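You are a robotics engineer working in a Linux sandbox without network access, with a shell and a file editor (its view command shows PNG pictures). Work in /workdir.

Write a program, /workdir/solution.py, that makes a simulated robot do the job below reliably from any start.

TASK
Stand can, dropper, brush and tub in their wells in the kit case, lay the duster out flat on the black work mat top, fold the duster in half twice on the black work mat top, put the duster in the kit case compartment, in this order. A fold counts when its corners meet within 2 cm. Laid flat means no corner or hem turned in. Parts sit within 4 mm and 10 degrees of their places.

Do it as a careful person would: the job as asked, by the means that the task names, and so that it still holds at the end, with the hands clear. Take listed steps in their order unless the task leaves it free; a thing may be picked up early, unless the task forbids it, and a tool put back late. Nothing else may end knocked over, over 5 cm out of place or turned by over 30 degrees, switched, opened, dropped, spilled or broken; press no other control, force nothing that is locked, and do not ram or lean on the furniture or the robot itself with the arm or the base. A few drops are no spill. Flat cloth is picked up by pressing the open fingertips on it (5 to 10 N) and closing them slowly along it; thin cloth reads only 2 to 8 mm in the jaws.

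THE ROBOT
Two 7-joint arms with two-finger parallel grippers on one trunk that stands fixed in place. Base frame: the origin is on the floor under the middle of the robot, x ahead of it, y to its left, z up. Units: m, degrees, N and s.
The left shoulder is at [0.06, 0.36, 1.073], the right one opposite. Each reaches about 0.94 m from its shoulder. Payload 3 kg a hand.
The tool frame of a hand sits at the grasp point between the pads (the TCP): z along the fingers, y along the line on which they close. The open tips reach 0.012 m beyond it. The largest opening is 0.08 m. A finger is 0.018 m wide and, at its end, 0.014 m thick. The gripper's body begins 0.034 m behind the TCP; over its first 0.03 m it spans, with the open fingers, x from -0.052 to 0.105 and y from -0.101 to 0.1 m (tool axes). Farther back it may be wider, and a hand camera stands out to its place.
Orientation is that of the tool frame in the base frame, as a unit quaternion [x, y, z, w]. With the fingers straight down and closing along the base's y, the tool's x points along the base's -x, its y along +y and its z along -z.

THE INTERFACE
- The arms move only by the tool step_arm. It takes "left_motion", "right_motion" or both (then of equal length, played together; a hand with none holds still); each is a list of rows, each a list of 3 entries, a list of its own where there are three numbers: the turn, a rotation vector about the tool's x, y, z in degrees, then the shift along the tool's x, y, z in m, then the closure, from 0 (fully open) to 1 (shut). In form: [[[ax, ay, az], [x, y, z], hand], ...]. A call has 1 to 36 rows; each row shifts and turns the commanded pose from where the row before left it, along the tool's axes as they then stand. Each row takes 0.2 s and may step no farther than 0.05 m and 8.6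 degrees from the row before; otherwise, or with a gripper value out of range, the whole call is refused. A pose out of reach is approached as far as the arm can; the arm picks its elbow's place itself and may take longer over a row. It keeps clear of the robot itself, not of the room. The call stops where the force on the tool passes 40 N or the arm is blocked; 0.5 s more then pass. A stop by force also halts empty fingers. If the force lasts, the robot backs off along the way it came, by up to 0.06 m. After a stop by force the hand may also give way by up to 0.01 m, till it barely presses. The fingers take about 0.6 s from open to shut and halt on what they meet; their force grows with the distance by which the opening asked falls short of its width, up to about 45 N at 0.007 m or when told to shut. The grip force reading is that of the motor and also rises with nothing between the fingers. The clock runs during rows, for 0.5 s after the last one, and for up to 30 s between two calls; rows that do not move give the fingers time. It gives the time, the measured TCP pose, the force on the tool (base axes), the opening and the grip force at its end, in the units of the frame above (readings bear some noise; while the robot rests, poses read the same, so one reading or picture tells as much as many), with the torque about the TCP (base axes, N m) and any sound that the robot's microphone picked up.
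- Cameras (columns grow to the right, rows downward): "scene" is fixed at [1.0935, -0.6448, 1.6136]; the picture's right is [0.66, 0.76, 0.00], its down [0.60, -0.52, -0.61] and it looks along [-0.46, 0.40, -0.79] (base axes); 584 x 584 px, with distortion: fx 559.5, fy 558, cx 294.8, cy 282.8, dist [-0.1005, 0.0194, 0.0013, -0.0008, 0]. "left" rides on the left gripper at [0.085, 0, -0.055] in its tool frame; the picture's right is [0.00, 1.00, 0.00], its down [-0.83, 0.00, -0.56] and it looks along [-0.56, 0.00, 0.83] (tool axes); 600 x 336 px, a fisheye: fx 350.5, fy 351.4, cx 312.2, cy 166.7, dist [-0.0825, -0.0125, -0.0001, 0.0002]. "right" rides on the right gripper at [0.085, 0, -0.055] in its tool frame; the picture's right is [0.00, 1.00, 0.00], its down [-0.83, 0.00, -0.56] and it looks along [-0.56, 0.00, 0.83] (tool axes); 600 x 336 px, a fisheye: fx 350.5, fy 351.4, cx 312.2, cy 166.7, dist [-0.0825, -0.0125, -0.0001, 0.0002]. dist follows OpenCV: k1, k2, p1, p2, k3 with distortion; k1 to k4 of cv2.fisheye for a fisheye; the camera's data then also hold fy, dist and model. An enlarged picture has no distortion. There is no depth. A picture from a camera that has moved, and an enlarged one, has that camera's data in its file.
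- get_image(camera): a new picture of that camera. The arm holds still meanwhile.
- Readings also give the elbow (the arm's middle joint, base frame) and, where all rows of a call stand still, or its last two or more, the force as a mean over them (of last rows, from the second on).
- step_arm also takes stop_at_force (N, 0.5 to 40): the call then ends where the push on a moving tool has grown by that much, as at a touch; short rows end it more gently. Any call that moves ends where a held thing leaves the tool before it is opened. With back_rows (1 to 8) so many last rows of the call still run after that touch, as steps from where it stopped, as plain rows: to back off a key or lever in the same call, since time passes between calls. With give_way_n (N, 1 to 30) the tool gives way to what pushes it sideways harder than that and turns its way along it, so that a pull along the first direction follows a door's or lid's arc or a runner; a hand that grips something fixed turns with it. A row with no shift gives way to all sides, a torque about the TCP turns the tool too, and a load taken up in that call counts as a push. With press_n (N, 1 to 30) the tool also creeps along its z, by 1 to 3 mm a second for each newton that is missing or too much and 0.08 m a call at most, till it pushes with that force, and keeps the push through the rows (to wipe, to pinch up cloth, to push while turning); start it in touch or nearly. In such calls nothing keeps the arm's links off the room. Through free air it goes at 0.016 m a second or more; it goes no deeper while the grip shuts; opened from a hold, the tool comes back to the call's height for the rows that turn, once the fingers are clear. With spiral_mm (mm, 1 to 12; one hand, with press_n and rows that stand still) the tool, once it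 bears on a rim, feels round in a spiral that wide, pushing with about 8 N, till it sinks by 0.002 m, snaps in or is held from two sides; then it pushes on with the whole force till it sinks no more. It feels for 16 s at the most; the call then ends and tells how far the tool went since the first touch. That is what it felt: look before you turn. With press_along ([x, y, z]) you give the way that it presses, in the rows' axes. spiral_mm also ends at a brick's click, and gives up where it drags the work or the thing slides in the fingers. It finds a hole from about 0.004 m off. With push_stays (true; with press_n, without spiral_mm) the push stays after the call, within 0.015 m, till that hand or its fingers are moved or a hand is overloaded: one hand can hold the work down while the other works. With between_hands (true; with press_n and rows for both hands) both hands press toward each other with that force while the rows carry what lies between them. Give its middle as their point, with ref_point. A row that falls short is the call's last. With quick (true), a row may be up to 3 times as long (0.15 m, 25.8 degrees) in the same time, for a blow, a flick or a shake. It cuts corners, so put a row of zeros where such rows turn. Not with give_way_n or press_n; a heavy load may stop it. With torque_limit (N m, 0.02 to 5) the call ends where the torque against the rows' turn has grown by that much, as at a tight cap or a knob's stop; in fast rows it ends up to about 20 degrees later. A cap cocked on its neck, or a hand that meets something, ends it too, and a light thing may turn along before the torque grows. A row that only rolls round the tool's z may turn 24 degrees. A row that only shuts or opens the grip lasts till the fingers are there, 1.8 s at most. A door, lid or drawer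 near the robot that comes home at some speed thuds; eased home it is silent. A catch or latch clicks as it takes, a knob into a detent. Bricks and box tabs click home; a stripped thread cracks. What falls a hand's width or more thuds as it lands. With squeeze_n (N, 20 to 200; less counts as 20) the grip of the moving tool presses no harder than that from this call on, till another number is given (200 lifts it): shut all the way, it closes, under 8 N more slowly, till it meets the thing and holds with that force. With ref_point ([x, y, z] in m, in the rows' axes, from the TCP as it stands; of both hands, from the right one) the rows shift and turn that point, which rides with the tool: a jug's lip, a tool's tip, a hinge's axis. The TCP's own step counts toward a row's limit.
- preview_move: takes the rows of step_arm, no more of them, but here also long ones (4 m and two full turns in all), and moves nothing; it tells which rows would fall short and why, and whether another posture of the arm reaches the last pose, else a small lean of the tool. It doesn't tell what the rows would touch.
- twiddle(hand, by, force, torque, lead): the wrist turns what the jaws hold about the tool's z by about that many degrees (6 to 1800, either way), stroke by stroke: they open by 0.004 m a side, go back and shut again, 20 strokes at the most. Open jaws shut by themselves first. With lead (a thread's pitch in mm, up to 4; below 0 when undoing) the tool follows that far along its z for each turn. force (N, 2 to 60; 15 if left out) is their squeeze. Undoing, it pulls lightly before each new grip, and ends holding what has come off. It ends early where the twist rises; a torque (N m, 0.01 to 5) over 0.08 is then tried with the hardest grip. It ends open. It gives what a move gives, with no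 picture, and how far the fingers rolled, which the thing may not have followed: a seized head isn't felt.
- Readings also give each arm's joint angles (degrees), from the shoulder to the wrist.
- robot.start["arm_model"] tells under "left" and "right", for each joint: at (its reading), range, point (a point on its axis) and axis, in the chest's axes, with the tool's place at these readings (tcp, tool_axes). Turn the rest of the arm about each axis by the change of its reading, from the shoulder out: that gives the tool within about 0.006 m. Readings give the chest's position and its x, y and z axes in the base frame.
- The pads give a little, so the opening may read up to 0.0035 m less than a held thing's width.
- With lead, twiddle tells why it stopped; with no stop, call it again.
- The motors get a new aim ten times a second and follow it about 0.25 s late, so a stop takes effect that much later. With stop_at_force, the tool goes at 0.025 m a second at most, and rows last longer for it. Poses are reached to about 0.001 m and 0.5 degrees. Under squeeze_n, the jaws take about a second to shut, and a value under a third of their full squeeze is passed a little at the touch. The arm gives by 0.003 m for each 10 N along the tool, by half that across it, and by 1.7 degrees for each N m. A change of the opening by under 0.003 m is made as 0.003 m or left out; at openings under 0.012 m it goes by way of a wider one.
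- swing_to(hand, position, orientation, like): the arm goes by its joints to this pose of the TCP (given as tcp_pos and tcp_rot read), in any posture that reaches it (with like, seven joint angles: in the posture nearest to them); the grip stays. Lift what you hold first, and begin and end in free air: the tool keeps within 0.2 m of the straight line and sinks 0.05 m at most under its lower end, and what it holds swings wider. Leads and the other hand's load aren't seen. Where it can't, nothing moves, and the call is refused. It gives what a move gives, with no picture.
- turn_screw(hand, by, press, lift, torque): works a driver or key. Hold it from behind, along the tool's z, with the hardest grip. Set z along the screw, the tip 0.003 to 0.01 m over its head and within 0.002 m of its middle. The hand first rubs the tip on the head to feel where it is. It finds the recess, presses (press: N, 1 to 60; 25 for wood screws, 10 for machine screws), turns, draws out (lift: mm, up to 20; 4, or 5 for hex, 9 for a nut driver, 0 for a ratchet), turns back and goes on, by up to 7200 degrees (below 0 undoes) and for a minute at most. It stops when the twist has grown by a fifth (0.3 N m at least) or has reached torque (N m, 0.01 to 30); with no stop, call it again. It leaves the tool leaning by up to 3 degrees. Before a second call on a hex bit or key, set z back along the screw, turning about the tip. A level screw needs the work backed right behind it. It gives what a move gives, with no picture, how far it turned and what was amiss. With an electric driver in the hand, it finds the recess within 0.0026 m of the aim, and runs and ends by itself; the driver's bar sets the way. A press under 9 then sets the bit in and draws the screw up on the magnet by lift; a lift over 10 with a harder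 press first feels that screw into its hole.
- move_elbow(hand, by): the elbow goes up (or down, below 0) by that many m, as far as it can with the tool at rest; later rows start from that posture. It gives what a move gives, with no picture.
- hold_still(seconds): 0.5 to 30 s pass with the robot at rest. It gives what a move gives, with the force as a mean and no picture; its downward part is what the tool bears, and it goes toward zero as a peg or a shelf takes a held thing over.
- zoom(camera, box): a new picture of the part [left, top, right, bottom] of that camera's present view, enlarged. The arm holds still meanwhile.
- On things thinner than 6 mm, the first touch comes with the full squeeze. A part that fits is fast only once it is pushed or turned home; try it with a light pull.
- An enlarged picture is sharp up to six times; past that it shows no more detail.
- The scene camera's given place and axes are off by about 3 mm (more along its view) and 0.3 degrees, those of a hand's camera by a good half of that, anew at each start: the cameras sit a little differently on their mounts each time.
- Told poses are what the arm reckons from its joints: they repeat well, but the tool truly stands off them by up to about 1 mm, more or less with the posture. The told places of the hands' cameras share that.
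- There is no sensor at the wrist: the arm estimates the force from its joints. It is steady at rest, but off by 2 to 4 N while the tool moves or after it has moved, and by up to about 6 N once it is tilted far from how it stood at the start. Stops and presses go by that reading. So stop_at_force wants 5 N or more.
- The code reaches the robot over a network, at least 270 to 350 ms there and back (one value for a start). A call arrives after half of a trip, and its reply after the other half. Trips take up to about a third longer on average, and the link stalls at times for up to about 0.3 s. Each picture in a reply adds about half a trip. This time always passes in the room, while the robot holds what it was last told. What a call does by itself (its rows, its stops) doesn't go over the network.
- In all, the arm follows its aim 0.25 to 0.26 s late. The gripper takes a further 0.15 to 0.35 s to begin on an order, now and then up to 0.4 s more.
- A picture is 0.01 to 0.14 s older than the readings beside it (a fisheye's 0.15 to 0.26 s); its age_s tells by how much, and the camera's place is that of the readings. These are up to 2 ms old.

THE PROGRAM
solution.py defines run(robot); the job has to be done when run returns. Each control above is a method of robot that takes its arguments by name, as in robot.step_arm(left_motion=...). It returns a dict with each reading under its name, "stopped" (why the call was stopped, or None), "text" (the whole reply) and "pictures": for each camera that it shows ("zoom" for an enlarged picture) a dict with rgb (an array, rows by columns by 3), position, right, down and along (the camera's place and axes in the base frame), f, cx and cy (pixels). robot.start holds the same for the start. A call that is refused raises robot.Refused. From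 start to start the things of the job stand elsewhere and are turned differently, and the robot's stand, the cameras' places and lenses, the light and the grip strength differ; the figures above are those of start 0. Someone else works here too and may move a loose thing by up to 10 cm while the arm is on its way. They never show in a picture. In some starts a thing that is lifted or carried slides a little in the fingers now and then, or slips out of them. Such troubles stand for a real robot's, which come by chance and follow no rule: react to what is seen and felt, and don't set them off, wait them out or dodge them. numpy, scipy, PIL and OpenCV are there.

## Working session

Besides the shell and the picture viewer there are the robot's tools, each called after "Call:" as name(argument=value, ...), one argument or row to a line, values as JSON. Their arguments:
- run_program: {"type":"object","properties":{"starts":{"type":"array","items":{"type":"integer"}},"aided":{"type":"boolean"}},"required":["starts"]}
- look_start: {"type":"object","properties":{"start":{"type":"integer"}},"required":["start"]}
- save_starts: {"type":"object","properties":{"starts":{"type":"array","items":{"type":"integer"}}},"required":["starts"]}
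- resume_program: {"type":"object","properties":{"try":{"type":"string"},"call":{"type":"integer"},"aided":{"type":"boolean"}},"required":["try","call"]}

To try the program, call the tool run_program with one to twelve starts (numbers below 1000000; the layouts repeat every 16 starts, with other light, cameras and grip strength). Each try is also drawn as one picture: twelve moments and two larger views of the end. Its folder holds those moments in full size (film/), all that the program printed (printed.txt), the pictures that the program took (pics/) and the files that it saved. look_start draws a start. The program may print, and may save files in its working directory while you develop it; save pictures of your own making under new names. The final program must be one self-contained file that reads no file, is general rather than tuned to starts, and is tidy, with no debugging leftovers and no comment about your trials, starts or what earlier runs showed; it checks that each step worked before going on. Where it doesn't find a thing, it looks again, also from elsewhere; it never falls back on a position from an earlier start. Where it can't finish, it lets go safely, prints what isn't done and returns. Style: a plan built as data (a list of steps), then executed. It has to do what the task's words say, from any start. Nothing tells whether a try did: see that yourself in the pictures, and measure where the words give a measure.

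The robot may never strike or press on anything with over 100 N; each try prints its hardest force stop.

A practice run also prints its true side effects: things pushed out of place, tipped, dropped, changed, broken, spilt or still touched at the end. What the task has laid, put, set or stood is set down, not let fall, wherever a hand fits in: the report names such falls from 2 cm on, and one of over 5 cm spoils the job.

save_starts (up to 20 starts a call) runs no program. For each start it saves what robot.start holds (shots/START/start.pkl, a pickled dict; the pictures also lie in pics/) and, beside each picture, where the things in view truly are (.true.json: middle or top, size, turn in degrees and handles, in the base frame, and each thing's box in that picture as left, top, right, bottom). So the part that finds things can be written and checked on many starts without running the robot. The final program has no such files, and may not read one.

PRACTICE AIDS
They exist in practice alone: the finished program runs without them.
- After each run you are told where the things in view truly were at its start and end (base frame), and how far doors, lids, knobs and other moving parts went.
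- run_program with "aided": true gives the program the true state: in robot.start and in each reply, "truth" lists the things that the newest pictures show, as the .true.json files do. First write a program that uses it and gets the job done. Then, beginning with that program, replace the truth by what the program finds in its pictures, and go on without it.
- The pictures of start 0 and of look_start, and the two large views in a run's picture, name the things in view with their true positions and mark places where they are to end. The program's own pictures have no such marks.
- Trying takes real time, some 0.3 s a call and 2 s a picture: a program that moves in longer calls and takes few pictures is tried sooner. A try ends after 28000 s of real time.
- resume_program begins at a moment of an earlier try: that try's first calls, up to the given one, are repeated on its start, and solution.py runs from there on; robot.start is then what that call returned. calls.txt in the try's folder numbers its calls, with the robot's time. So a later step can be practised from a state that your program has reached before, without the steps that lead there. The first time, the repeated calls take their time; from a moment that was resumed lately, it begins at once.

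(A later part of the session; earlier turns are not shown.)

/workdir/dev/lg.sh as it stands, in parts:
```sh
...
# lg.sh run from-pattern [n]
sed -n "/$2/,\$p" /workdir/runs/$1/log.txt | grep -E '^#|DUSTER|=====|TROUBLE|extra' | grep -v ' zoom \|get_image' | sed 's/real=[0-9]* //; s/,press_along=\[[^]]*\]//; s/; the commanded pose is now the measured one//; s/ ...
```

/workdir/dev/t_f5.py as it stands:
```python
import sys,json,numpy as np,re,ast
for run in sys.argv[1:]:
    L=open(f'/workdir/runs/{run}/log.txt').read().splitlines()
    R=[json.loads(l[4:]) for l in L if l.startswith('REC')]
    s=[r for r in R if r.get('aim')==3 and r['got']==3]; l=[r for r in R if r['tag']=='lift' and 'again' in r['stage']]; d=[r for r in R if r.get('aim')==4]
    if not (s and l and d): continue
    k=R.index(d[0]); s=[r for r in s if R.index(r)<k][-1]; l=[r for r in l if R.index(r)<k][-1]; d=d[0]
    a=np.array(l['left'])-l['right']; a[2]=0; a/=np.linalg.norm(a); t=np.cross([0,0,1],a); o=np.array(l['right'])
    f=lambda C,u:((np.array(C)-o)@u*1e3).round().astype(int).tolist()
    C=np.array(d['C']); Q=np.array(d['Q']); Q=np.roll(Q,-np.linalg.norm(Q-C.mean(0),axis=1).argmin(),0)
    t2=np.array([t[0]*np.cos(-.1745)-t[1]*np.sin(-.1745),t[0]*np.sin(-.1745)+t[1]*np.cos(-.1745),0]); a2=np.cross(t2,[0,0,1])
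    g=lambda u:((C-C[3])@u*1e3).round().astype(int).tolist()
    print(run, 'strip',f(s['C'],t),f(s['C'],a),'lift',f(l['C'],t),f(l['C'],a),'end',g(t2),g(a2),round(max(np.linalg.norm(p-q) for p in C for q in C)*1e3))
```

Call:
run_program(
  starts=[1,4,5,6,7,8,9,10,11,12,14,15],
  aided=true,
)

```text
start 1: the program ran to its end; ended at 375 s after 171 calls; force stops 0; side effects: none; picture: runs/070_start1/film.png
truly, at the start (base frame, m): spray can middle [0.773, -0.356, 0.794], turned -177.0 degrees; oil dropper middle [0.687, -0.364, 0.777], turned 154.0 degrees; dusting brush middle [0.614, -0.33, 0.786], turned 77.0 degrees; swab tub middle [0.942, -0.356, 0.779], turned -161.0 degrees; duster middle [0.738, 0.13, 0.756], its own corners [[0.653, 0.221, 0.746], [0.634, 0.039, 0.745], [0.844, 0.04, 0.745], [0.845, 0.221, 0.745]], 54% lying open; black work mat top top [0.78, -0.145, 0.742], turned -90.0 degrees; kit case compartment top [0.725, -0.517, 0.744], turned -90.0 degrees; rag dish middle [0.74, 0.13, 0.751], turned -90.0 degrees; new battery middle [0.67, 0.288, 0.771], turned -82.0 degrees; kit case middle [0.76, -0.517, 0.757], turned -90.0 degrees; thick lens middle [0.768, 0.36, 0.85], turned -90.0 degrees
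truly, at the end (base frame, m): spray can middle [0.851, -0.447, 0.798], turned -177.0 degrees; oil dropper middle [0.851, -0.492, 0.781], turned 136.0 degrees; dusting brush middle [0.849, -0.533, 0.789], turned 118.0 degrees; swab tub middle [0.85, -0.588, 0.783], turned -120.0 degrees; duster middle [0.728, -0.512, 0.749], its own corners [[0.795, -0.449, 0.745], [0.788, -0.45, 0.745], [0.785, -0.442, 0.747], [0.78, -0.435, 0.749]], 27% lying open; black work mat top top [0.78, -0.145, 0.742], turned -90.0 degrees; kit case compartment top [0.725, -0.518, 0.744], turned -90.0 degrees; thick lens middle [0.768, 0.36, 0.85], turned -90.0 degrees; reflector cup middle [0.768, 0.36, 0.833], turned -90.0 degrees; new battery middle [0.67, 0.288, 0.771], turned -82.0 degrees; lantern head middle [0.768, 0.36, 0.825], turned -90.0 degrees; light puck middle [0.768, 0.36, 0.826], turned -90.0 degrees; kit case middle [0.76, -0.518, 0.757], turned -90.0 degrees; sponge middle [0.25, -0.67, 0.776]; lantern body middle [0.768, 0.36, 0.769], turned -90.0 degrees
fold the duster again: the left arm fell short
put the duster in the compartment: the right hand has pinched 2.0 mm of cloth
all done
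f1 [6,1][2,0] w59.2/58.6 f1 [6,1][2,0] w4.7/3.8 f2 13 [[-3,6],[-2,1],[-2,-7],[7,1]] w2.0 f2 14 [[-3,8],[-2,2],[-2,-6],[6,-3]] w2.2 end 21

start 4: the program ran to its end; ended at 350 s after 165 calls; force stops 0; side effects: none; picture: runs/070_start4/film.png
truly, at the start (base frame, m): spray can middle [0.896, -0.428, 0.794], turned 105.0 degrees; oil dropper middle [0.709, -0.367, 0.777], turned 77.0 degrees; dusting brush middle [0.78, -0.343, 0.785], turned 126.0 degrees; swab tub middle [0.847, -0.353, 0.779], turned 93.0 degrees; duster middle [0.672, 0.145, 0.756], its own corners [[0.592, 0.24, 0.746], [0.564, 0.058, 0.745], [0.774, 0.051, 0.745], [0.784, 0.231, 0.745]], 54% lying open; black work mat top top [0.73, -0.145, 0.742], turned -90.0 degrees; kit case compartment top [0.675, -0.517, 0.744], turned -90.0 degrees; kit case middle [0.71, -0.517, 0.757], turned -90.0 degrees; rag dish middle [0.674, 0.145, 0.751], turned -92.0 degrees; new battery middle [0.62, 0.288, 0.771], turned -82.0 degrees; thick lens middle [0.718, 0.36, 0.85], turned -90.0 degrees; reflector cup middle [0.718, 0.36, 0.833], turned -90.0 degrees; lantern head middle [0.718, 0.36, 0.825], turned -90.0 degrees; light puck middle [0.718, 0.36, 0.826], turned -90.0 degrees
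truly, at the end (base frame, m): spray can middle [0.799, -0.446, 0.798], turned 105.0 degrees; oil dropper middle [0.8, -0.491, 0.781], turned 166.0 degrees; dusting brush middle [0.8, -0.532, 0.789], turned 136.0 degrees; swab tub middle [0.8, -0.585, 0.783], turned 123.0 degrees; duster middle [0.679, -0.517, 0.748], its own corners [[0.748, -0.452, 0.745], [0.741, -0.457, 0.745], [0.735, -0.454, 0.747], [0.738, -0.447, 0.749]], 27% lying open; black work mat top top [0.73, -0.145, 0.742], turned -90.0 degrees; kit case compartment top [0.675, -0.517, 0.744], turned -90.0 degrees; thick lens middle [0.718, 0.36, 0.85], turned -90.0 degrees; reflector cup middle [0.718, 0.36, 0.833], turned -90.0 degrees; lantern head middle [0.718, 0.36, 0.825], turned -90.0 degrees; light puck middle [0.718, 0.36, 0.826], turned -90.0 degrees; kit case middle [0.71, -0.517, 0.757], turned -90.0 degrees; new battery middle [0.62, 0.288, 0.771], turned -82.0 degrees; lantern body middle [0.718, 0.36, 0.769], turned -90.0 degrees; sponge middle [0.2, -0.67, 0.776]
all done
f1 [7,1][1,3] w3.8/4.1 f2 14 [[-1,6],[-6,2],[0,-6],[7,-2]] w4.3 end 13

start 5: the program ran to its end; ended at 373 s after 161 calls; force stops 0; side effects: none; picture: runs/070_start5/film.png
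truly, at the start (base frame, m): spray can middle [0.881, -0.376, 0.794], turned 160.0 degrees; oil dropper middle [0.586, -0.354, 0.777], turned 40.0 degrees; dusting brush middle [0.667, -0.329, 0.786], turned -104.0 degrees; swab tub middle [0.732, -0.362, 0.779], turned -95.0 degrees; duster middle [0.668, 0.14, 0.756], its own corners [[0.582, 0.23, 0.746], [0.566, 0.047, 0.745], [0.776, 0.052, 0.745], [0.774, 0.233, 0.745]], 54% lying open; black work mat top top [0.73, -0.145, 0.742], turned -90.0 degrees; kit case compartment top [0.675, -0.517, 0.744], turned -90.0 degrees; rag dish middle [0.67, 0.14, 0.751], turned -89.0 degrees; new battery middle [0.62, 0.288, 0.771], turned -82.0 degrees; thick lens middle [0.718, 0.36, 0.85], turned -90.0 degrees; reflector cup middle [0.718, 0.36, 0.833], turned -90.0 degrees; lantern head middle [0.718, 0.36, 0.825], turned -90.0 degrees; kit case middle [0.71, -0.517, 0.757], turned -90.0 degrees
truly, at the end (base frame, m): spray can middle [0.799, -0.446, 0.798], turned 159.0 degrees; oil dropper middle [0.8, -0.49, 0.781], turned 100.0 degrees; dusting brush middle [0.799, -0.532, 0.789], turned -65.0 degrees; swab tub middle [0.799, -0.585, 0.783], turned -46.0 degrees; duster middle [0.68, -0.518, 0.748], its own corners [[0.75, -0.452, 0.745], [0.745, -0.457, 0.745], [0.738, -0.455, 0.747], [0.738, -0.449, 0.749]], 27% lying open; black work mat top top [0.73, -0.145, 0.742], turned -90.0 degrees; kit case compartment top [0.675, -0.517, 0.744], turned -90.0 degrees; thick lens middle [0.718, 0.36, 0.85], turned -90.0 degrees; reflector cup middle [0.718, 0.36, 0.833], turned -90.0 degrees; lantern head middle [0.718, 0.36, 0.825], turned -90.0 degrees; kit case middle [0.71, -0.517, 0.757], turned -90.0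 degrees; new battery middle [0.62, 0.288, 0.771], turned -82.0 degrees; lantern body middle [0.718, 0.36, 0.769], turned -90.0 degrees; sponge middle [0.2, -0.67, 0.776]
all done
f1 [9,1][3,1] w3.7/4.1 f2 12 [[-3,4],[-6,2],[2,-7],[7,1]] w4.9 end 13

start 6: the program ran to its end; ended at 425 s after 196 calls; force stops 0; side effects: none; picture: runs/070_start6/film.png
truly, at the start (base frame, m): spray can middle [0.936, -0.42, 0.794], turned 52.0 degrees; oil dropper middle [0.616, -0.37, 0.777], turned -17.0 degrees; dusting brush middle [0.557, -0.382, 0.785], turned -79.0 degrees; swab tub middle [0.767, -0.352, 0.779], turned 163.0 degrees; duster middle [0.676, 0.137, 0.756], its own corners [[0.582, 0.217, 0.746], [0.584, 0.033, 0.745], [0.793, 0.06, 0.745], [0.772, 0.24, 0.745]], 54% lying open; black work mat top top [0.73, -0.145, 0.742], turned -90.0 degrees; kit case compartment top [0.675, -0.517, 0.744], turned -90.0 degrees; rag dish middle [0.679, 0.137, 0.751], turned -83.0 degrees; new battery middle [0.62, 0.288, 0.771], turned -82.0 degrees; thick lens middle [0.718, 0.36, 0.85], turned -90.0 degrees; lantern head middle [0.718, 0.36, 0.825], turned -90.0 degrees; kit case middle [0.71, -0.517, 0.757], turned -90.0 degrees
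truly, at the end (base frame, m): spray can middle [0.8, -0.446, 0.798], turned 62.0 degrees; oil dropper middle [0.8, -0.491, 0.781], turned 153.0 degrees; dusting brush middle [0.8, -0.532, 0.789], turned -40.0 degrees; swab tub middle [0.8, -0.586, 0.783], turned 90.0 degrees; duster middle [0.678, -0.519, 0.748], its own corners [[0.746, -0.45, 0.746], [0.74, -0.457, 0.745], [0.736, -0.456, 0.746], [0.738, -0.451, 0.747]], 26% lying open; black work mat top top [0.73, -0.145, 0.742], turned -90.0 degrees; kit case compartment top [0.675, -0.517, 0.744], turned -90.0 degrees; thick lens middle [0.718, 0.36, 0.85], turned -90.0 degrees; lantern head middle [0.718, 0.36, 0.825], turned -90.0 degrees; kit case middle [0.71, -0.517, 0.757], turned -90.0 degrees; new battery middle [0.62, 0.288, 0.771], turned -82.0 degrees; lantern body middle [0.718, 0.36, 0.769], turned -90.0 degrees; sponge middle [0.2, -0.67, 0.776]
stand the tub in its well: stopped in row 17 (right hand): the held thing left the tool
all done
f1 [7,1][2,1] w3.3/3.9 f2 12 [[-2,2],[-4,0],[1,-7],[5,4]] w3.9 end 12

start 7: the program ran to its end; ended at 371 s after 161 calls; force stops 0; side effects: none; picture: runs/070_start7/film.png
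truly, at the start (base frame, m): spray can middle [0.898, -0.437, 0.794], turned -59.0 degrees; oil dropper middle [0.555, -0.325, 0.777], turned 127.0 degrees; dusting brush middle [0.614, -0.372, 0.785], turned -38.0 degrees; swab tub middle [0.821, -0.338, 0.779], turned 123.0 degrees; duster middle [0.67, 0.126, 0.756], its own corners [[0.59, 0.221, 0.746], [0.562, 0.039, 0.745], [0.772, 0.032, 0.745], [0.782, 0.213, 0.745]], 54% lying open; black work mat top top [0.73, -0.145, 0.742], turned -90.0 degrees; kit case compartment top [0.675, -0.517, 0.744], turned -90.0 degrees; rag dish middle [0.672, 0.126, 0.751], turned -92.0 degrees; thick lens middle [0.718, 0.36, 0.85], turned -90.0 degrees; reflector cup middle [0.718, 0.36, 0.833], turned -90.0 degrees; lantern head middle [0.718, 0.36, 0.825], turned -90.0 degrees; new battery middle [0.62, 0.288, 0.771], turned -82.0 degrees; lantern body middle [0.718, 0.36, 0.769], turned -90.0 degrees; scrap tray middle [0.862, 0.26, 0.755], turned -90.0 degrees; kit case middle [0.71, -0.517, 0.757], turned -90.0 degrees
truly, at the end (base frame, m): spray can middle [0.799, -0.445, 0.798], turned -59.0 degrees; oil dropper middle [0.799, -0.49, 0.781], turned -170.0 degrees; dusting brush middle [0.798, -0.532, 0.789], turned -6.0 degrees; swab tub middle [0.8, -0.585, 0.783], turned 152.0 degrees; duster middle [0.689, -0.521, 0.748], its own corners [[0.764, -0.471, 0.745], [0.756, -0.465, 0.745], [0.753, -0.465, 0.747], [0.75, -0.451, 0.75]], 28% lying open; black work mat top top [0.73, -0.145, 0.742], turned -90.0 degrees; kit case compartment top [0.675, -0.517, 0.744], turned -90.0 degrees; thick lens middle [0.718, 0.36, 0.85], turned -90.0 degrees; reflector cup middle [0.718, 0.36, 0.833], turned -90.0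 degrees; lantern head middle [0.718, 0.36, 0.825], turned -90.0 degrees; kit case middle [0.71, -0.517, 0.757], turned -90.0 degrees; new battery middle [0.62, 0.288, 0.771], turned -82.0 degrees; lantern body middle [0.718, 0.36, 0.769], turned -90.0 degrees; sponge middle [0.2, -0.67, 0.776]
all done
f1 [6,2][2,2] w3.8/4.0 f2 26 [[-7,15],[-1,-6],[2,-10],[6,1]] w6.6 end 25

start 8: the program ran to its end; ended at 347 s after 161 calls; force stops 0; side effects: none; picture: runs/070_start8/film.png
truly, at the start (base frame, m): spray can middle [0.843, -0.365, 0.794], turned -91.0 degrees; oil dropper middle [0.934, -0.328, 0.777], turned 92.0 degrees; dusting brush middle [0.694, -0.348, 0.785], turned 26.0 degrees; swab tub middle [0.785, -0.347, 0.779], turned -89.0 degrees; duster middle [0.676, 0.14, 0.756], its own corners [[0.595, 0.234, 0.746], [0.568, 0.053, 0.745], [0.778, 0.045, 0.745], [0.787, 0.226, 0.745]], 54% lying open; black work mat top top [0.73, -0.145, 0.742], turned -90.0 degrees; kit case compartment top [0.675, -0.517, 0.744], turned -90.0 degrees; rag dish middle [0.678, 0.139, 0.751], turned -92.0 degrees; new battery middle [0.62, 0.288, 0.771], turned -82.0 degrees; thick lens middle [0.718, 0.36, 0.85], turned -90.0 degrees; lantern head middle [0.718, 0.36, 0.825], turned -90.0 degrees; lantern body middle [0.718, 0.36, 0.769], turned -90.0 degrees
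truly, at the end (base frame, m): spray can middle [0.8, -0.445, 0.798], turned -91.0 degrees; oil dropper middle [0.799, -0.491, 0.781], turned 172.0 degrees; dusting brush middle [0.8, -0.531, 0.789], turned 55.0 degrees; swab tub middle [0.8, -0.586, 0.783], turned -79.0 degrees; duster middle [0.678, -0.516, 0.748], its own corners [[0.746, -0.45, 0.745], [0.741, -0.456, 0.745], [0.735, -0.454, 0.747], [0.74, -0.449, 0.747]], 27% lying open; black work mat top top [0.73, -0.145, 0.742], turned -90.0 degrees; kit case compartment top [0.675, -0.517, 0.744], turned -90.0 degrees; thick lens middle [0.718, 0.36, 0.85], turned -90.0 degrees; lantern head middle [0.718, 0.36, 0.825], turned -90.0 degrees; kit case middle [0.71, -0.517, 0.757], turned -90.0 degrees; new battery middle [0.62, 0.288, 0.771], turned -82.0 degrees; lantern body middle [0.718, 0.36, 0.769], turned -90.0 degrees; sponge middle [0.2, -0.67, 0.776]
all done
f1 [7,2][2,2] w3.5/4.3 f2 11 [[0,2],[-6,1],[1,-7],[5,3]] w3.5 end 12

start 9: the program ran to its end; ended at 344 s after 153 calls; force stops 1, the hardest at 54 N; side effects: none; picture: runs/070_start9/film.png
truly, at the start (base frame, m): spray can middle [0.809, -0.418, 0.794], turned -125.0 degrees; oil dropper middle [0.656, -0.413, 0.777], turned 51.0 degrees; dusting brush middle [0.703, -0.395, 0.785], turned -10.0 degrees; swab tub middle [0.919, -0.41, 0.779], turned 49.0 degrees; duster middle [0.673, 0.102, 0.756], its own corners [[0.594, 0.198, 0.746], [0.564, 0.017, 0.745], [0.774, 0.006, 0.745], [0.786, 0.187, 0.745]], 54% lying open; black work mat top top [0.73, -0.195, 0.742], turned -90.0 degrees; kit case compartment top [0.675, -0.567, 0.744], turned -90.0 degrees; new battery middle [0.62, 0.238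, 0.771], turned -82.0 degrees; rag dish middle [0.676, 0.102, 0.751], turned -93.0 degrees; thick lens middle [0.718, 0.31, 0.85], turned -90.0 degrees; reflector cup middle [0.718, 0.31, 0.833], turned -90.0 degrees; lantern head middle [0.718, 0.31, 0.825], turned -90.0 degrees; sponge middle [0.2, -0.72, 0.776]; lantern body middle [0.718, 0.31, 0.769], turned -90.0 degrees
truly, at the end (base frame, m): spray can middle [0.801, -0.495, 0.798], turned -126.0 degrees; oil dropper middle [0.799, -0.54, 0.781], turned 111.0 degrees; dusting brush middle [0.799, -0.582, 0.789], turned 20.0 degrees; swab tub middle [0.8, -0.635, 0.783], turned 100.0 degrees; duster middle [0.791, -0.174, 0.758], its own corners [[0.841, -0.192, 0.744], [0.803, -0.232, 0.744], [0.805, -0.222, 0.743], [0.801, -0.176, 0.743]], 25% lying open; black work mat top top [0.73, -0.195, 0.742], turned -90.0 degrees; kit case compartment top [0.675, -0.567, 0.744], turned -90.0 degrees; thick lens middle [0.718, 0.31, 0.85], turned -90.0 degrees; kit case middle [0.71, -0.567, 0.757], turned -90.0 degrees; lantern head middle [0.718, 0.31, 0.825], turned -90.0 degrees; new battery middle [0.62, 0.238, 0.771], turned -82.0 degrees; lantern body middle [0.718, 0.31, 0.769], turned -90.0 degrees
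fold the duster again: the left arm fell short
fold the duster again: the left arm fell short
fold the duster again: the left arm fell short
fold the duster again: stopped in row 15 (left hand): the force on the tool passed its limit at 54 N (the readings are from after the stop); the commanded pose is now the measured one
fold the duster again: the left arm fell short
not done: fold the duster again; put the duster in the compartment
f1 [6,1][3,-1] w4.7/4.5

start 10: the program ran to its end; ended at 347 s after 154 calls; force stops 0; side effects: none; picture: runs/070_start10/film.png
truly, at the start (base frame, m): spray can middle [0.74, -0.37, 0.794], turned -71.0 degrees; oil dropper middle [0.909, -0.355, 0.777], turned -5.0 degrees; dusting brush middle [0.658, -0.367, 0.785], turned 4.0 degrees; swab tub middle [0.585, -0.333, 0.78], turned -92.0 degrees; duster middle [0.673, 0.13, 0.756], its own corners [[0.594, 0.225, 0.746], [0.565, 0.044, 0.745], [0.775, 0.035, 0.745], [0.786, 0.216, 0.745]], 54% lying open; black work mat top top [0.73, -0.145, 0.742], turned -90.0 degrees; kit case compartment top [0.675, -0.517, 0.744], turned -90.0 degrees; thick lens middle [0.718, 0.36, 0.85], turned -90.0 degrees; rag dish middle [0.676, 0.13, 0.751], turned -93.0 degrees; reflector cup middle [0.718, 0.36, 0.833], turned -90.0 degrees; lantern head middle [0.718, 0.36, 0.825], turned -90.0 degrees; new battery middle [0.62, 0.288, 0.771], turned -82.0 degrees; lantern body middle [0.718, 0.36, 0.769], turned -90.0 degrees; scrap tray middle [0.862, 0.26, 0.755], turned -90.0 degrees
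truly, at the end (base frame, m): spray can middle [0.801, -0.446, 0.798], turned -70.0 degrees; oil dropper middle [0.8, -0.493, 0.781], turned 54.0 degrees; dusting brush middle [0.8, -0.534, 0.789], turned 33.0 degrees; swab tub middle [0.799, -0.587, 0.783], turned -52.0 degrees; duster middle [0.794, -0.129, 0.764], its own corners [[0.826, -0.138, 0.743], [0.811, -0.169, 0.744], [0.809, -0.16, 0.743], [0.824, -0.149, 0.744]], 17% lying open; black work mat top top [0.73, -0.145, 0.742], turned -90.0 degrees; kit case compartment top [0.675, -0.518, 0.744], turned -90.0 degrees; rag dish middle [0.676, 0.13, 0.751], turned -93.0 degrees; kit case middle [0.71, -0.519, 0.757], turned -90.0 degrees; scrap tray middle [0.862, 0.26, 0.755], turned -90.0 degrees; new battery middle [0.62, 0.288, 0.771], turned -82.0 degrees; sponge middle [0.2, -0.67, 0.776]
fold the duster again: the left arm fell short
fold the duster again: the right arm fell short
fold the duster again: the left arm fell short
fold the duster again: the left arm fell short
fold the duster again: the left arm fell short
not done: fold the duster again; put the duster in the compartment
f1 [8,3][2,1] w3.4/4.9

start 11: the program ran to its end; ended at 466 s after 214 calls; force stops 0; side effects: none; picture: runs/070_start11/film.png
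truly, at the start (base frame, m): spray can middle [0.803, -0.343, 0.794], turned 94.0 degrees; oil dropper middle [0.587, -0.369, 0.777], turned 26.0 degrees; dusting brush middle [0.918, -0.423, 0.785], turned -123.0 degrees; swab tub middle [0.673, -0.356, 0.779], turned 119.0 degrees; duster middle [0.677, 0.127, 0.756], its own corners [[0.593, 0.219, 0.746], [0.572, 0.036, 0.745], [0.783, 0.037, 0.745], [0.785, 0.218, 0.745]], 52% lying open; black work mat top top [0.73, -0.145, 0.742], turned -90.0 degrees; kit case compartment top [0.675, -0.517, 0.744], turned -90.0 degrees; rag dish middle [0.679, 0.127, 0.751], turned -90.0 degrees; new battery middle [0.62, 0.288, 0.771], turned -82.0 degrees; kit case middle [0.71, -0.517, 0.757], turned -90.0 degrees; thick lens middle [0.718, 0.36, 0.85], turned -90.0 degrees; reflector cup middle [0.718, 0.36, 0.833], turned -90.0 degrees; lantern head middle [0.718, 0.36, 0.825], turned -90.0 degrees; scrap tray middle [0.862, 0.26, 0.755], turned -90.0 degrees; sponge middle [0.2, -0.67, 0.776]; lantern body middle [0.718, 0.36, 0.769], turned -90.0 degrees
truly, at the end (base frame, m): spray can middle [0.801, -0.444, 0.798], turned 93.0 degrees; oil dropper middle [0.8, -0.49, 0.781], turned 57.0 degrees; dusting brush middle [0.801, -0.531, 0.789], turned -53.0 degrees; swab tub middle [0.8, -0.585, 0.783], turned -168.0 degrees; duster middle [0.683, -0.507, 0.748], its own corners [[0.752, -0.446, 0.745], [0.745, -0.448, 0.745], [0.733, -0.434, 0.748], [0.74, -0.433, 0.747]], 28% lying open; black work mat top top [0.73, -0.145, 0.742], turned -90.0 degrees; kit case compartment top [0.676, -0.517, 0.744], turned -90.0 degrees; thick lens middle [0.718, 0.36, 0.85], turned -90.0 degrees; reflector cup middle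 [0.718, 0.36, 0.833], turned -90.0 degrees; lantern head middle [0.718, 0.36, 0.825], turned -90.0 degrees; kit case middle [0.711, -0.517, 0.757], turned -90.0 degrees; new battery middle [0.62, 0.288, 0.771], turned -82.0 degrees; lantern body middle [0.718, 0.36, 0.769], turned -90.0 degrees; sponge middle [0.2, -0.67, 0.776]
stand the tub in its well: stopped in row 11 (right hand): the held thing left the tool
stand the tub in its well: stopped in row 15 (right hand): the held thing left the tool
put the duster in the compartment: the right hand has pinched 2.3 mm of cloth
all done
f1 [4,6][4,6] w3.5/4.1 bulge right 24 f2 18 [[0,4],[-8,6],[1,-10],[8,0]] w2.3 f2 19 [[0,5],[-8,7],[1,-8],[7,-4]] w2.0 end 23

start 12: the program ran to its end; ended at 345 s after 153 calls; force stops 0; side effects: none; picture: runs/070_start12/film.png
truly, at the start (base frame, m): spray can middle [0.794, -0.376, 0.794], turned -94.0 degrees; oil dropper middle [0.859, -0.375, 0.777], turned 65.0 degrees; dusting brush middle [0.942, -0.28, 0.785], turned 164.0 degrees; swab tub middle [0.664, -0.358, 0.779], turned -119.0 degrees; duster middle [0.677, 0.145, 0.756], its own corners [[0.593, 0.236, 0.746], [0.573, 0.054, 0.745], [0.783, 0.054, 0.745], [0.786, 0.235, 0.745]], 52% lying open; black work mat top top [0.73, -0.145, 0.742], turned -90.0 degrees; kit case compartment top [0.675, -0.517, 0.744], turned -90.0 degrees; rag dish middle [0.68, 0.144, 0.751], turned -90.0 degrees; new battery middle [0.62, 0.288, 0.771], turned -82.0 degrees; kit case middle [0.71, -0.517, 0.757], turned -90.0 degrees; thick lens middle [0.718, 0.36, 0.85], turned -90.0 degrees; reflector cup middle [0.718, 0.36, 0.833], turned -90.0 degrees; lantern head middle [0.718, 0.36, 0.825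], turned -90.0 degrees; light puck middle [0.718, 0.36, 0.826], turned -90.0 degrees
truly, at the end (base frame, m): spray can middle [0.799, -0.446, 0.798], turned -94.0 degrees; oil dropper middle [0.8, -0.491, 0.781], turned -145.0 degrees; dusting brush middle [0.8, -0.531, 0.789], turned -155.0 degrees; swab tub middle [0.8, -0.585, 0.783], turned -79.0 degrees; duster middle [0.586, -0.152, 0.758], its own corners [[0.677, -0.104, 0.745], [0.66, -0.179, 0.747], [0.661, -0.175, 0.756], [0.655, -0.161, 0.75]], 22% lying open; black work mat top top [0.73, -0.145, 0.742], turned -90.0 degrees; kit case compartment top [0.675, -0.517, 0.744], turned -90.0 degrees; thick lens middle [0.718, 0.36, 0.85], turned -90.0 degrees; reflector cup middle [0.718, 0.36, 0.833], turned -90.0 degrees; lantern head middle [0.718, 0.36, 0.825], turned -90.0 degrees; light puck middle [0.718, 0.36, 0.826], turned -90.0 degrees; kit case middle [0.71, -0.517, 0.757], turned -90.0 degrees; new battery middle [0.62, 0.288, 0.771], turned -82.0 degrees; lantern body middle [0.718, 0.36, 0.769], turned -90.0 degrees; sponge middle [0.2, -0.67, 0.776]
fold the duster again: the left arm fell short
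fold the duster again: the left arm fell short
fold the duster again: the left arm fell short
fold the duster again: the left arm fell short
fold the duster again: the left arm fell short
not done: fold the duster again; put the duster in the compartment
f1 [4,-1][2,1] w3.3/4.8

start 14: the program ran to its end; ended at 369 s after 163 calls; force stops 0; side effects: none; picture: runs/070_start14/film.png
truly, at the start (base frame, m): spray can middle [0.806, -0.336, 0.794], turned -51.0 degrees; oil dropper middle [0.632, -0.258, 0.779], turned -163.0 degrees; dusting brush middle [0.631, -0.375, 0.785], turned -118.0 degrees; swab tub middle [0.736, -0.351, 0.779], turned -96.0 degrees; duster middle [0.667, 0.153, 0.756], its own corners [[0.584, 0.246, 0.746], [0.562, 0.064, 0.745], [0.772, 0.061, 0.745], [0.777, 0.242, 0.745]], 53% lying open; black work mat top top [0.73, -0.145, 0.742], turned -90.0 degrees; kit case compartment top [0.675, -0.517, 0.744], turned -90.0 degrees; rag dish middle [0.669, 0.153, 0.751], turned -91.0 degrees; new battery middle [0.62, 0.288, 0.771], turned -82.0 degrees
truly, at the end (base frame, m): spray can middle [0.801, -0.445, 0.798], turned -50.0 degrees; oil dropper middle [0.8, -0.491, 0.781], turned -84.0 degrees; dusting brush middle [0.8, -0.532, 0.789], turned -89.0 degrees; swab tub middle [0.801, -0.585, 0.783], turned -47.0 degrees; duster middle [0.679, -0.521, 0.748], its own corners [[0.752, -0.457, 0.745], [0.745, -0.464, 0.745], [0.739, -0.461, 0.747], [0.745, -0.456, 0.747]], 27% lying open; black work mat top top [0.73, -0.145, 0.742], turned -90.0 degrees; kit case compartment top [0.675, -0.517, 0.744], turned -90.0 degrees; thick lens middle [0.718, 0.36, 0.85], turned -90.0 degrees; lantern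 head middle [0.718, 0.36, 0.825], turned -90.0 degrees; kit case middle [0.71, -0.517, 0.757], turned -90.0 degrees; new battery middle [0.62, 0.288, 0.771], turned -82.0 degrees; lantern body middle [0.718, 0.36, 0.769], turned -90.0 degrees; sponge middle [0.2, -0.67, 0.776]
all done
f1 [6,2][2,1] w3.8/4.5 f2 12 [[0,3],[-6,3],[1,-7],[5,2]] w4.0 end 14

start 15: the program ran to its end; ended at 367 s after 162 calls; force stops 0; side effects: none; picture: runs/070_start15/film.png
truly, at the start (base frame, m): spray can middle [0.836, -0.36, 0.794], turned -116.0 degrees; oil dropper middle [0.583, -0.36, 0.777], turned -171.0 degrees; dusting brush middle [0.677, -0.369, 0.785], turned 157.0 degrees; swab tub middle [0.757, -0.357, 0.779], turned -82.0 degrees; duster middle [0.677, 0.149, 0.756], its own corners [[0.595, 0.242, 0.746], [0.57, 0.06, 0.745], [0.78, 0.056, 0.745], [0.787, 0.236, 0.745]], 54% lying open; black work mat top top [0.73, -0.145, 0.742], turned -90.0 degrees; kit case compartment top [0.675, -0.517, 0.744], turned -90.0 degrees; rag dish middle [0.679, 0.148, 0.751], turned -92.0 degrees; new battery middle [0.62, 0.288, 0.771], turned -82.0 degrees; thick lens middle [0.718, 0.36, 0.85], turned -90.0 degrees; reflector cup middle [0.718, 0.36, 0.833], turned -90.0 degrees; lantern head middle [0.718, 0.36, 0.825], turned -90.0 degrees; kit case middle [0.71, -0.517, 0.757], turned -90.0 degrees; lantern body middle [0.718, 0.36, 0.769], turned -90.0 degrees; scrap tray middle [0.862, 0.26, 0.755], turned -90.0 degrees
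truly, at the end (base frame, m): spray can middle [0.801, -0.446, 0.798], turned -115.0 degrees; oil dropper middle [0.8, -0.491, 0.781], turned -110.0 degrees; dusting brush middle [0.801, -0.532, 0.789], turned -173.0 degrees; swab tub middle [0.802, -0.585, 0.783], turned -23.0 degrees; duster middle [0.68, -0.522, 0.749], its own corners [[0.756, -0.468, 0.745], [0.735, -0.451, 0.745], [0.726, -0.45, 0.747], [0.727, -0.444, 0.749]], 28% lying open; black work mat top top [0.73, -0.145, 0.742], turned -90.0 degrees; kit case compartment top [0.676, -0.518, 0.744], turned -90.0 degrees; thick lens middle [0.718, 0.36, 0.85], turned -90.0 degrees; reflector cup middle [0.718, 0.36, 0.833], turned -90.0 degrees; lantern head middle [0.718, 0.36, 0.825], turned -90.0 degrees; kit case middle [0.711, -0.518, 0.757], turned -90.0 degrees; new battery middle [0.62, 0.288, 0.771], turned -82.0 degrees; lantern body middle [0.718, 0.36, 0.769], turned -90.0 degrees; sponge middle [0.2, -0.67, 0.776]
fold the duster again: the left arm fell short
all done
f1 [6,0][2,0] w60.8/58.5 f1 [6,0][2,0] w3.4/4.0 f2 14 [[-4,6],[-5,1],[3,-6],[6,0]] w3.2 end 38
```

```bash
cd /workdir; python3 dev/t_f5.py $(ls runs | grep ^070) | sed 's/, /,/g; s/_start/./'
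```

```text
070.1 strip [-134,135,135,-135] [-12,-7,-9,-18] lift [-95,93,93,-95] [-12,-11,-14,-18] end [-4,1,9,0] [10,8,8,0] 13
070.11 strip [-128,140,135,-133] [-18,0,-4,-22] lift [-90,99,94,-95] [-17,-6,-10,-20] end [-4,-4,11,0] [8,17,6,0] 18
070.14 strip [-132,136,136,-134] [-8,-3,-5,-14] lift [-94,91,90,-96] [-11,-9,-13,-17] end [-1,1,10,0] [5,11,3,0] 12
070.15 strip [-133,135,135,-133] [-9,-2,-4,-15] lift [-96,92,93,-96] [-6,-7,-9,-14] end [-5,0,6,0] [10,11,3,0] 14
070.4 strip [-133,136,134,-134] [-9,-5,-6,-17] lift [-96,93,91,-95] [-8,-7,-10,-14] end [-6,-2,6,0] [9,13,6,0] 14
070.5 strip [-136,133,132,-137] [-8,-6,-9,-17] lift [-97,94,93,-97] [-8,-8,-11,-17] end [-2,1,9,0] [10,12,3,0] 12
070.6 strip [-135,133,133,-137] [-9,-6,-8,-16] lift [-92,95,93,-98] [-12,-7,-11,-17] end [3,6,12,0] [6,8,3,0] 12
070.7 strip [-132,137,136,-134] [-9,-5,-6,-15] lift [-105,93,93,-98] [-3,-8,-10,-13] end [-12,8,11,0] [14,6,2,0] 26
070.8 strip [-132,135,134,-135] [-6,-6,-8,-12] lift [-95,93,92,-96] [-8,-6,-10,-14] end [2,4,10,0] [5,11,2,0] 11
```

```bash
cd /workdir; for s in 1 9 10 12 15; do echo "--- $s"; sed -n '/===== fold the duster again/,$p' runs/070_start$s/log.txt | grep -v '^REC\|JUDGE\|get_image' | awk '{print} /TROUBLE/{exit}' | tail -4 | sed 's/real=[0-9]* //; s/ F\[[^]]*\]//g; s/0\.\([0-9]\)/.\1/g; s/, /,/g; s/,press_along=[^]]*\]//' | cut -c1-330; done
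```

```text
--- 1
===== fold the duster again call 130
#131 t=275.4 l27,r27   | l [.6758,-.1262,.8312] w.0592 g.0 J[32,52,8,84,-32,24,42] | r [.7849,-.1632,.8201] w.0586 g.0 J[0,61,23,64,-18,64,-138]
    extra {'left hand out of reach,approached as far as the arm can': 'row 26 (row 26: the arm would meet the other arm; short by .011 m and .0 degrees)'}
TROUBLE the left arm fell short
--- 9
#135 t=298.8 l2,r2   | l [.6302,-.1649,.7981] w.0047 g23.8 J[46,54,-4,85,-21,20,44] | r [.7366,-.1981,.7949] w.004 g23.8 J[6,50,8,85,-4,51,-146]
#138 t=302.1 l5,r5   | l [.631,-.1654,.867] w.0047 g23.5 J[58,48,-18,88,2,24,28] | r [.7377,-.1994,.8771] w.004 g24.0 J[5,42,9,86,-3,58,-146]
    extra {'left hand out of reach,approached as far as the arm can': 'row 4 (row 4: the arm would meet the other arm; short by .011 m and .0 degrees)'}
TROUBLE the left arm fell short
--- 10
#139 t=308.9 l5,r5   | l [.64,-.1042,.8977] w.0034 g22.6 J[44,37,-5,99,-13,21,31] | r [.7459,-.1382,.8974] w.0049 g22.1 J[8,45,13,77,-6,64,-139]
#140 t=31.0 l5,r5   | l [.6484,-.0972,.8978] w.0034 g23.1 J[44,38,-7,98,-15,21,31] | r [.7582,-.1269,.8965] w.0049 g21.1 J[7,46,14,76,-4,60,-138]
    extra {'left hand out of reach,approached as far as the arm can': 'row 1 (row 1: the arm would meet the other arm; short by .011 m and 2.0 degrees)'}
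TROUBLE the left arm fell short
--- 12
#140 t=32.6 l4,r4   | l [.7128,-.0522,.8951] w.0033 g32.5 J[52,45,-21,90,-18,26,26] | r [.8103,-.099,.895] w.0048 g27.5 J[-4,56,31,70,-8,49,-134]
#141 t=322.0 l15,r15   | l [.7112,-.0546,.89] w.0033 g32.1 J[52,45,-22,90,-18,26,26] | r [.8055,-.1065,.8839] w.0048 g27.1 J[-9,58,36,72,-15,48,-132]
    extra {'left hand out of reach,approached as far as the arm can': 'row 1 (row 1: the arm would meet the other arm; short by .008 m and .0 degrees)'}
TROUBLE the left arm fell short
--- 15
===== fold the duster again call 129
#130 t=279.1 l27,r27   | l [.6368,-.1244,.8308] w.0608 g.0 J[35,47,5,92,-35,21,49] | r [.7482,-.1603,.8188] w.0585 g.1 J[4,52,15,78,-10,56,-141]
    extra {'left hand out of reach,approached as far as the arm can': 'row 26 (row 26: the arm would meet the other arm; short by .011 m and .0 degrees)'}
TROUBLE the left arm fell short
```

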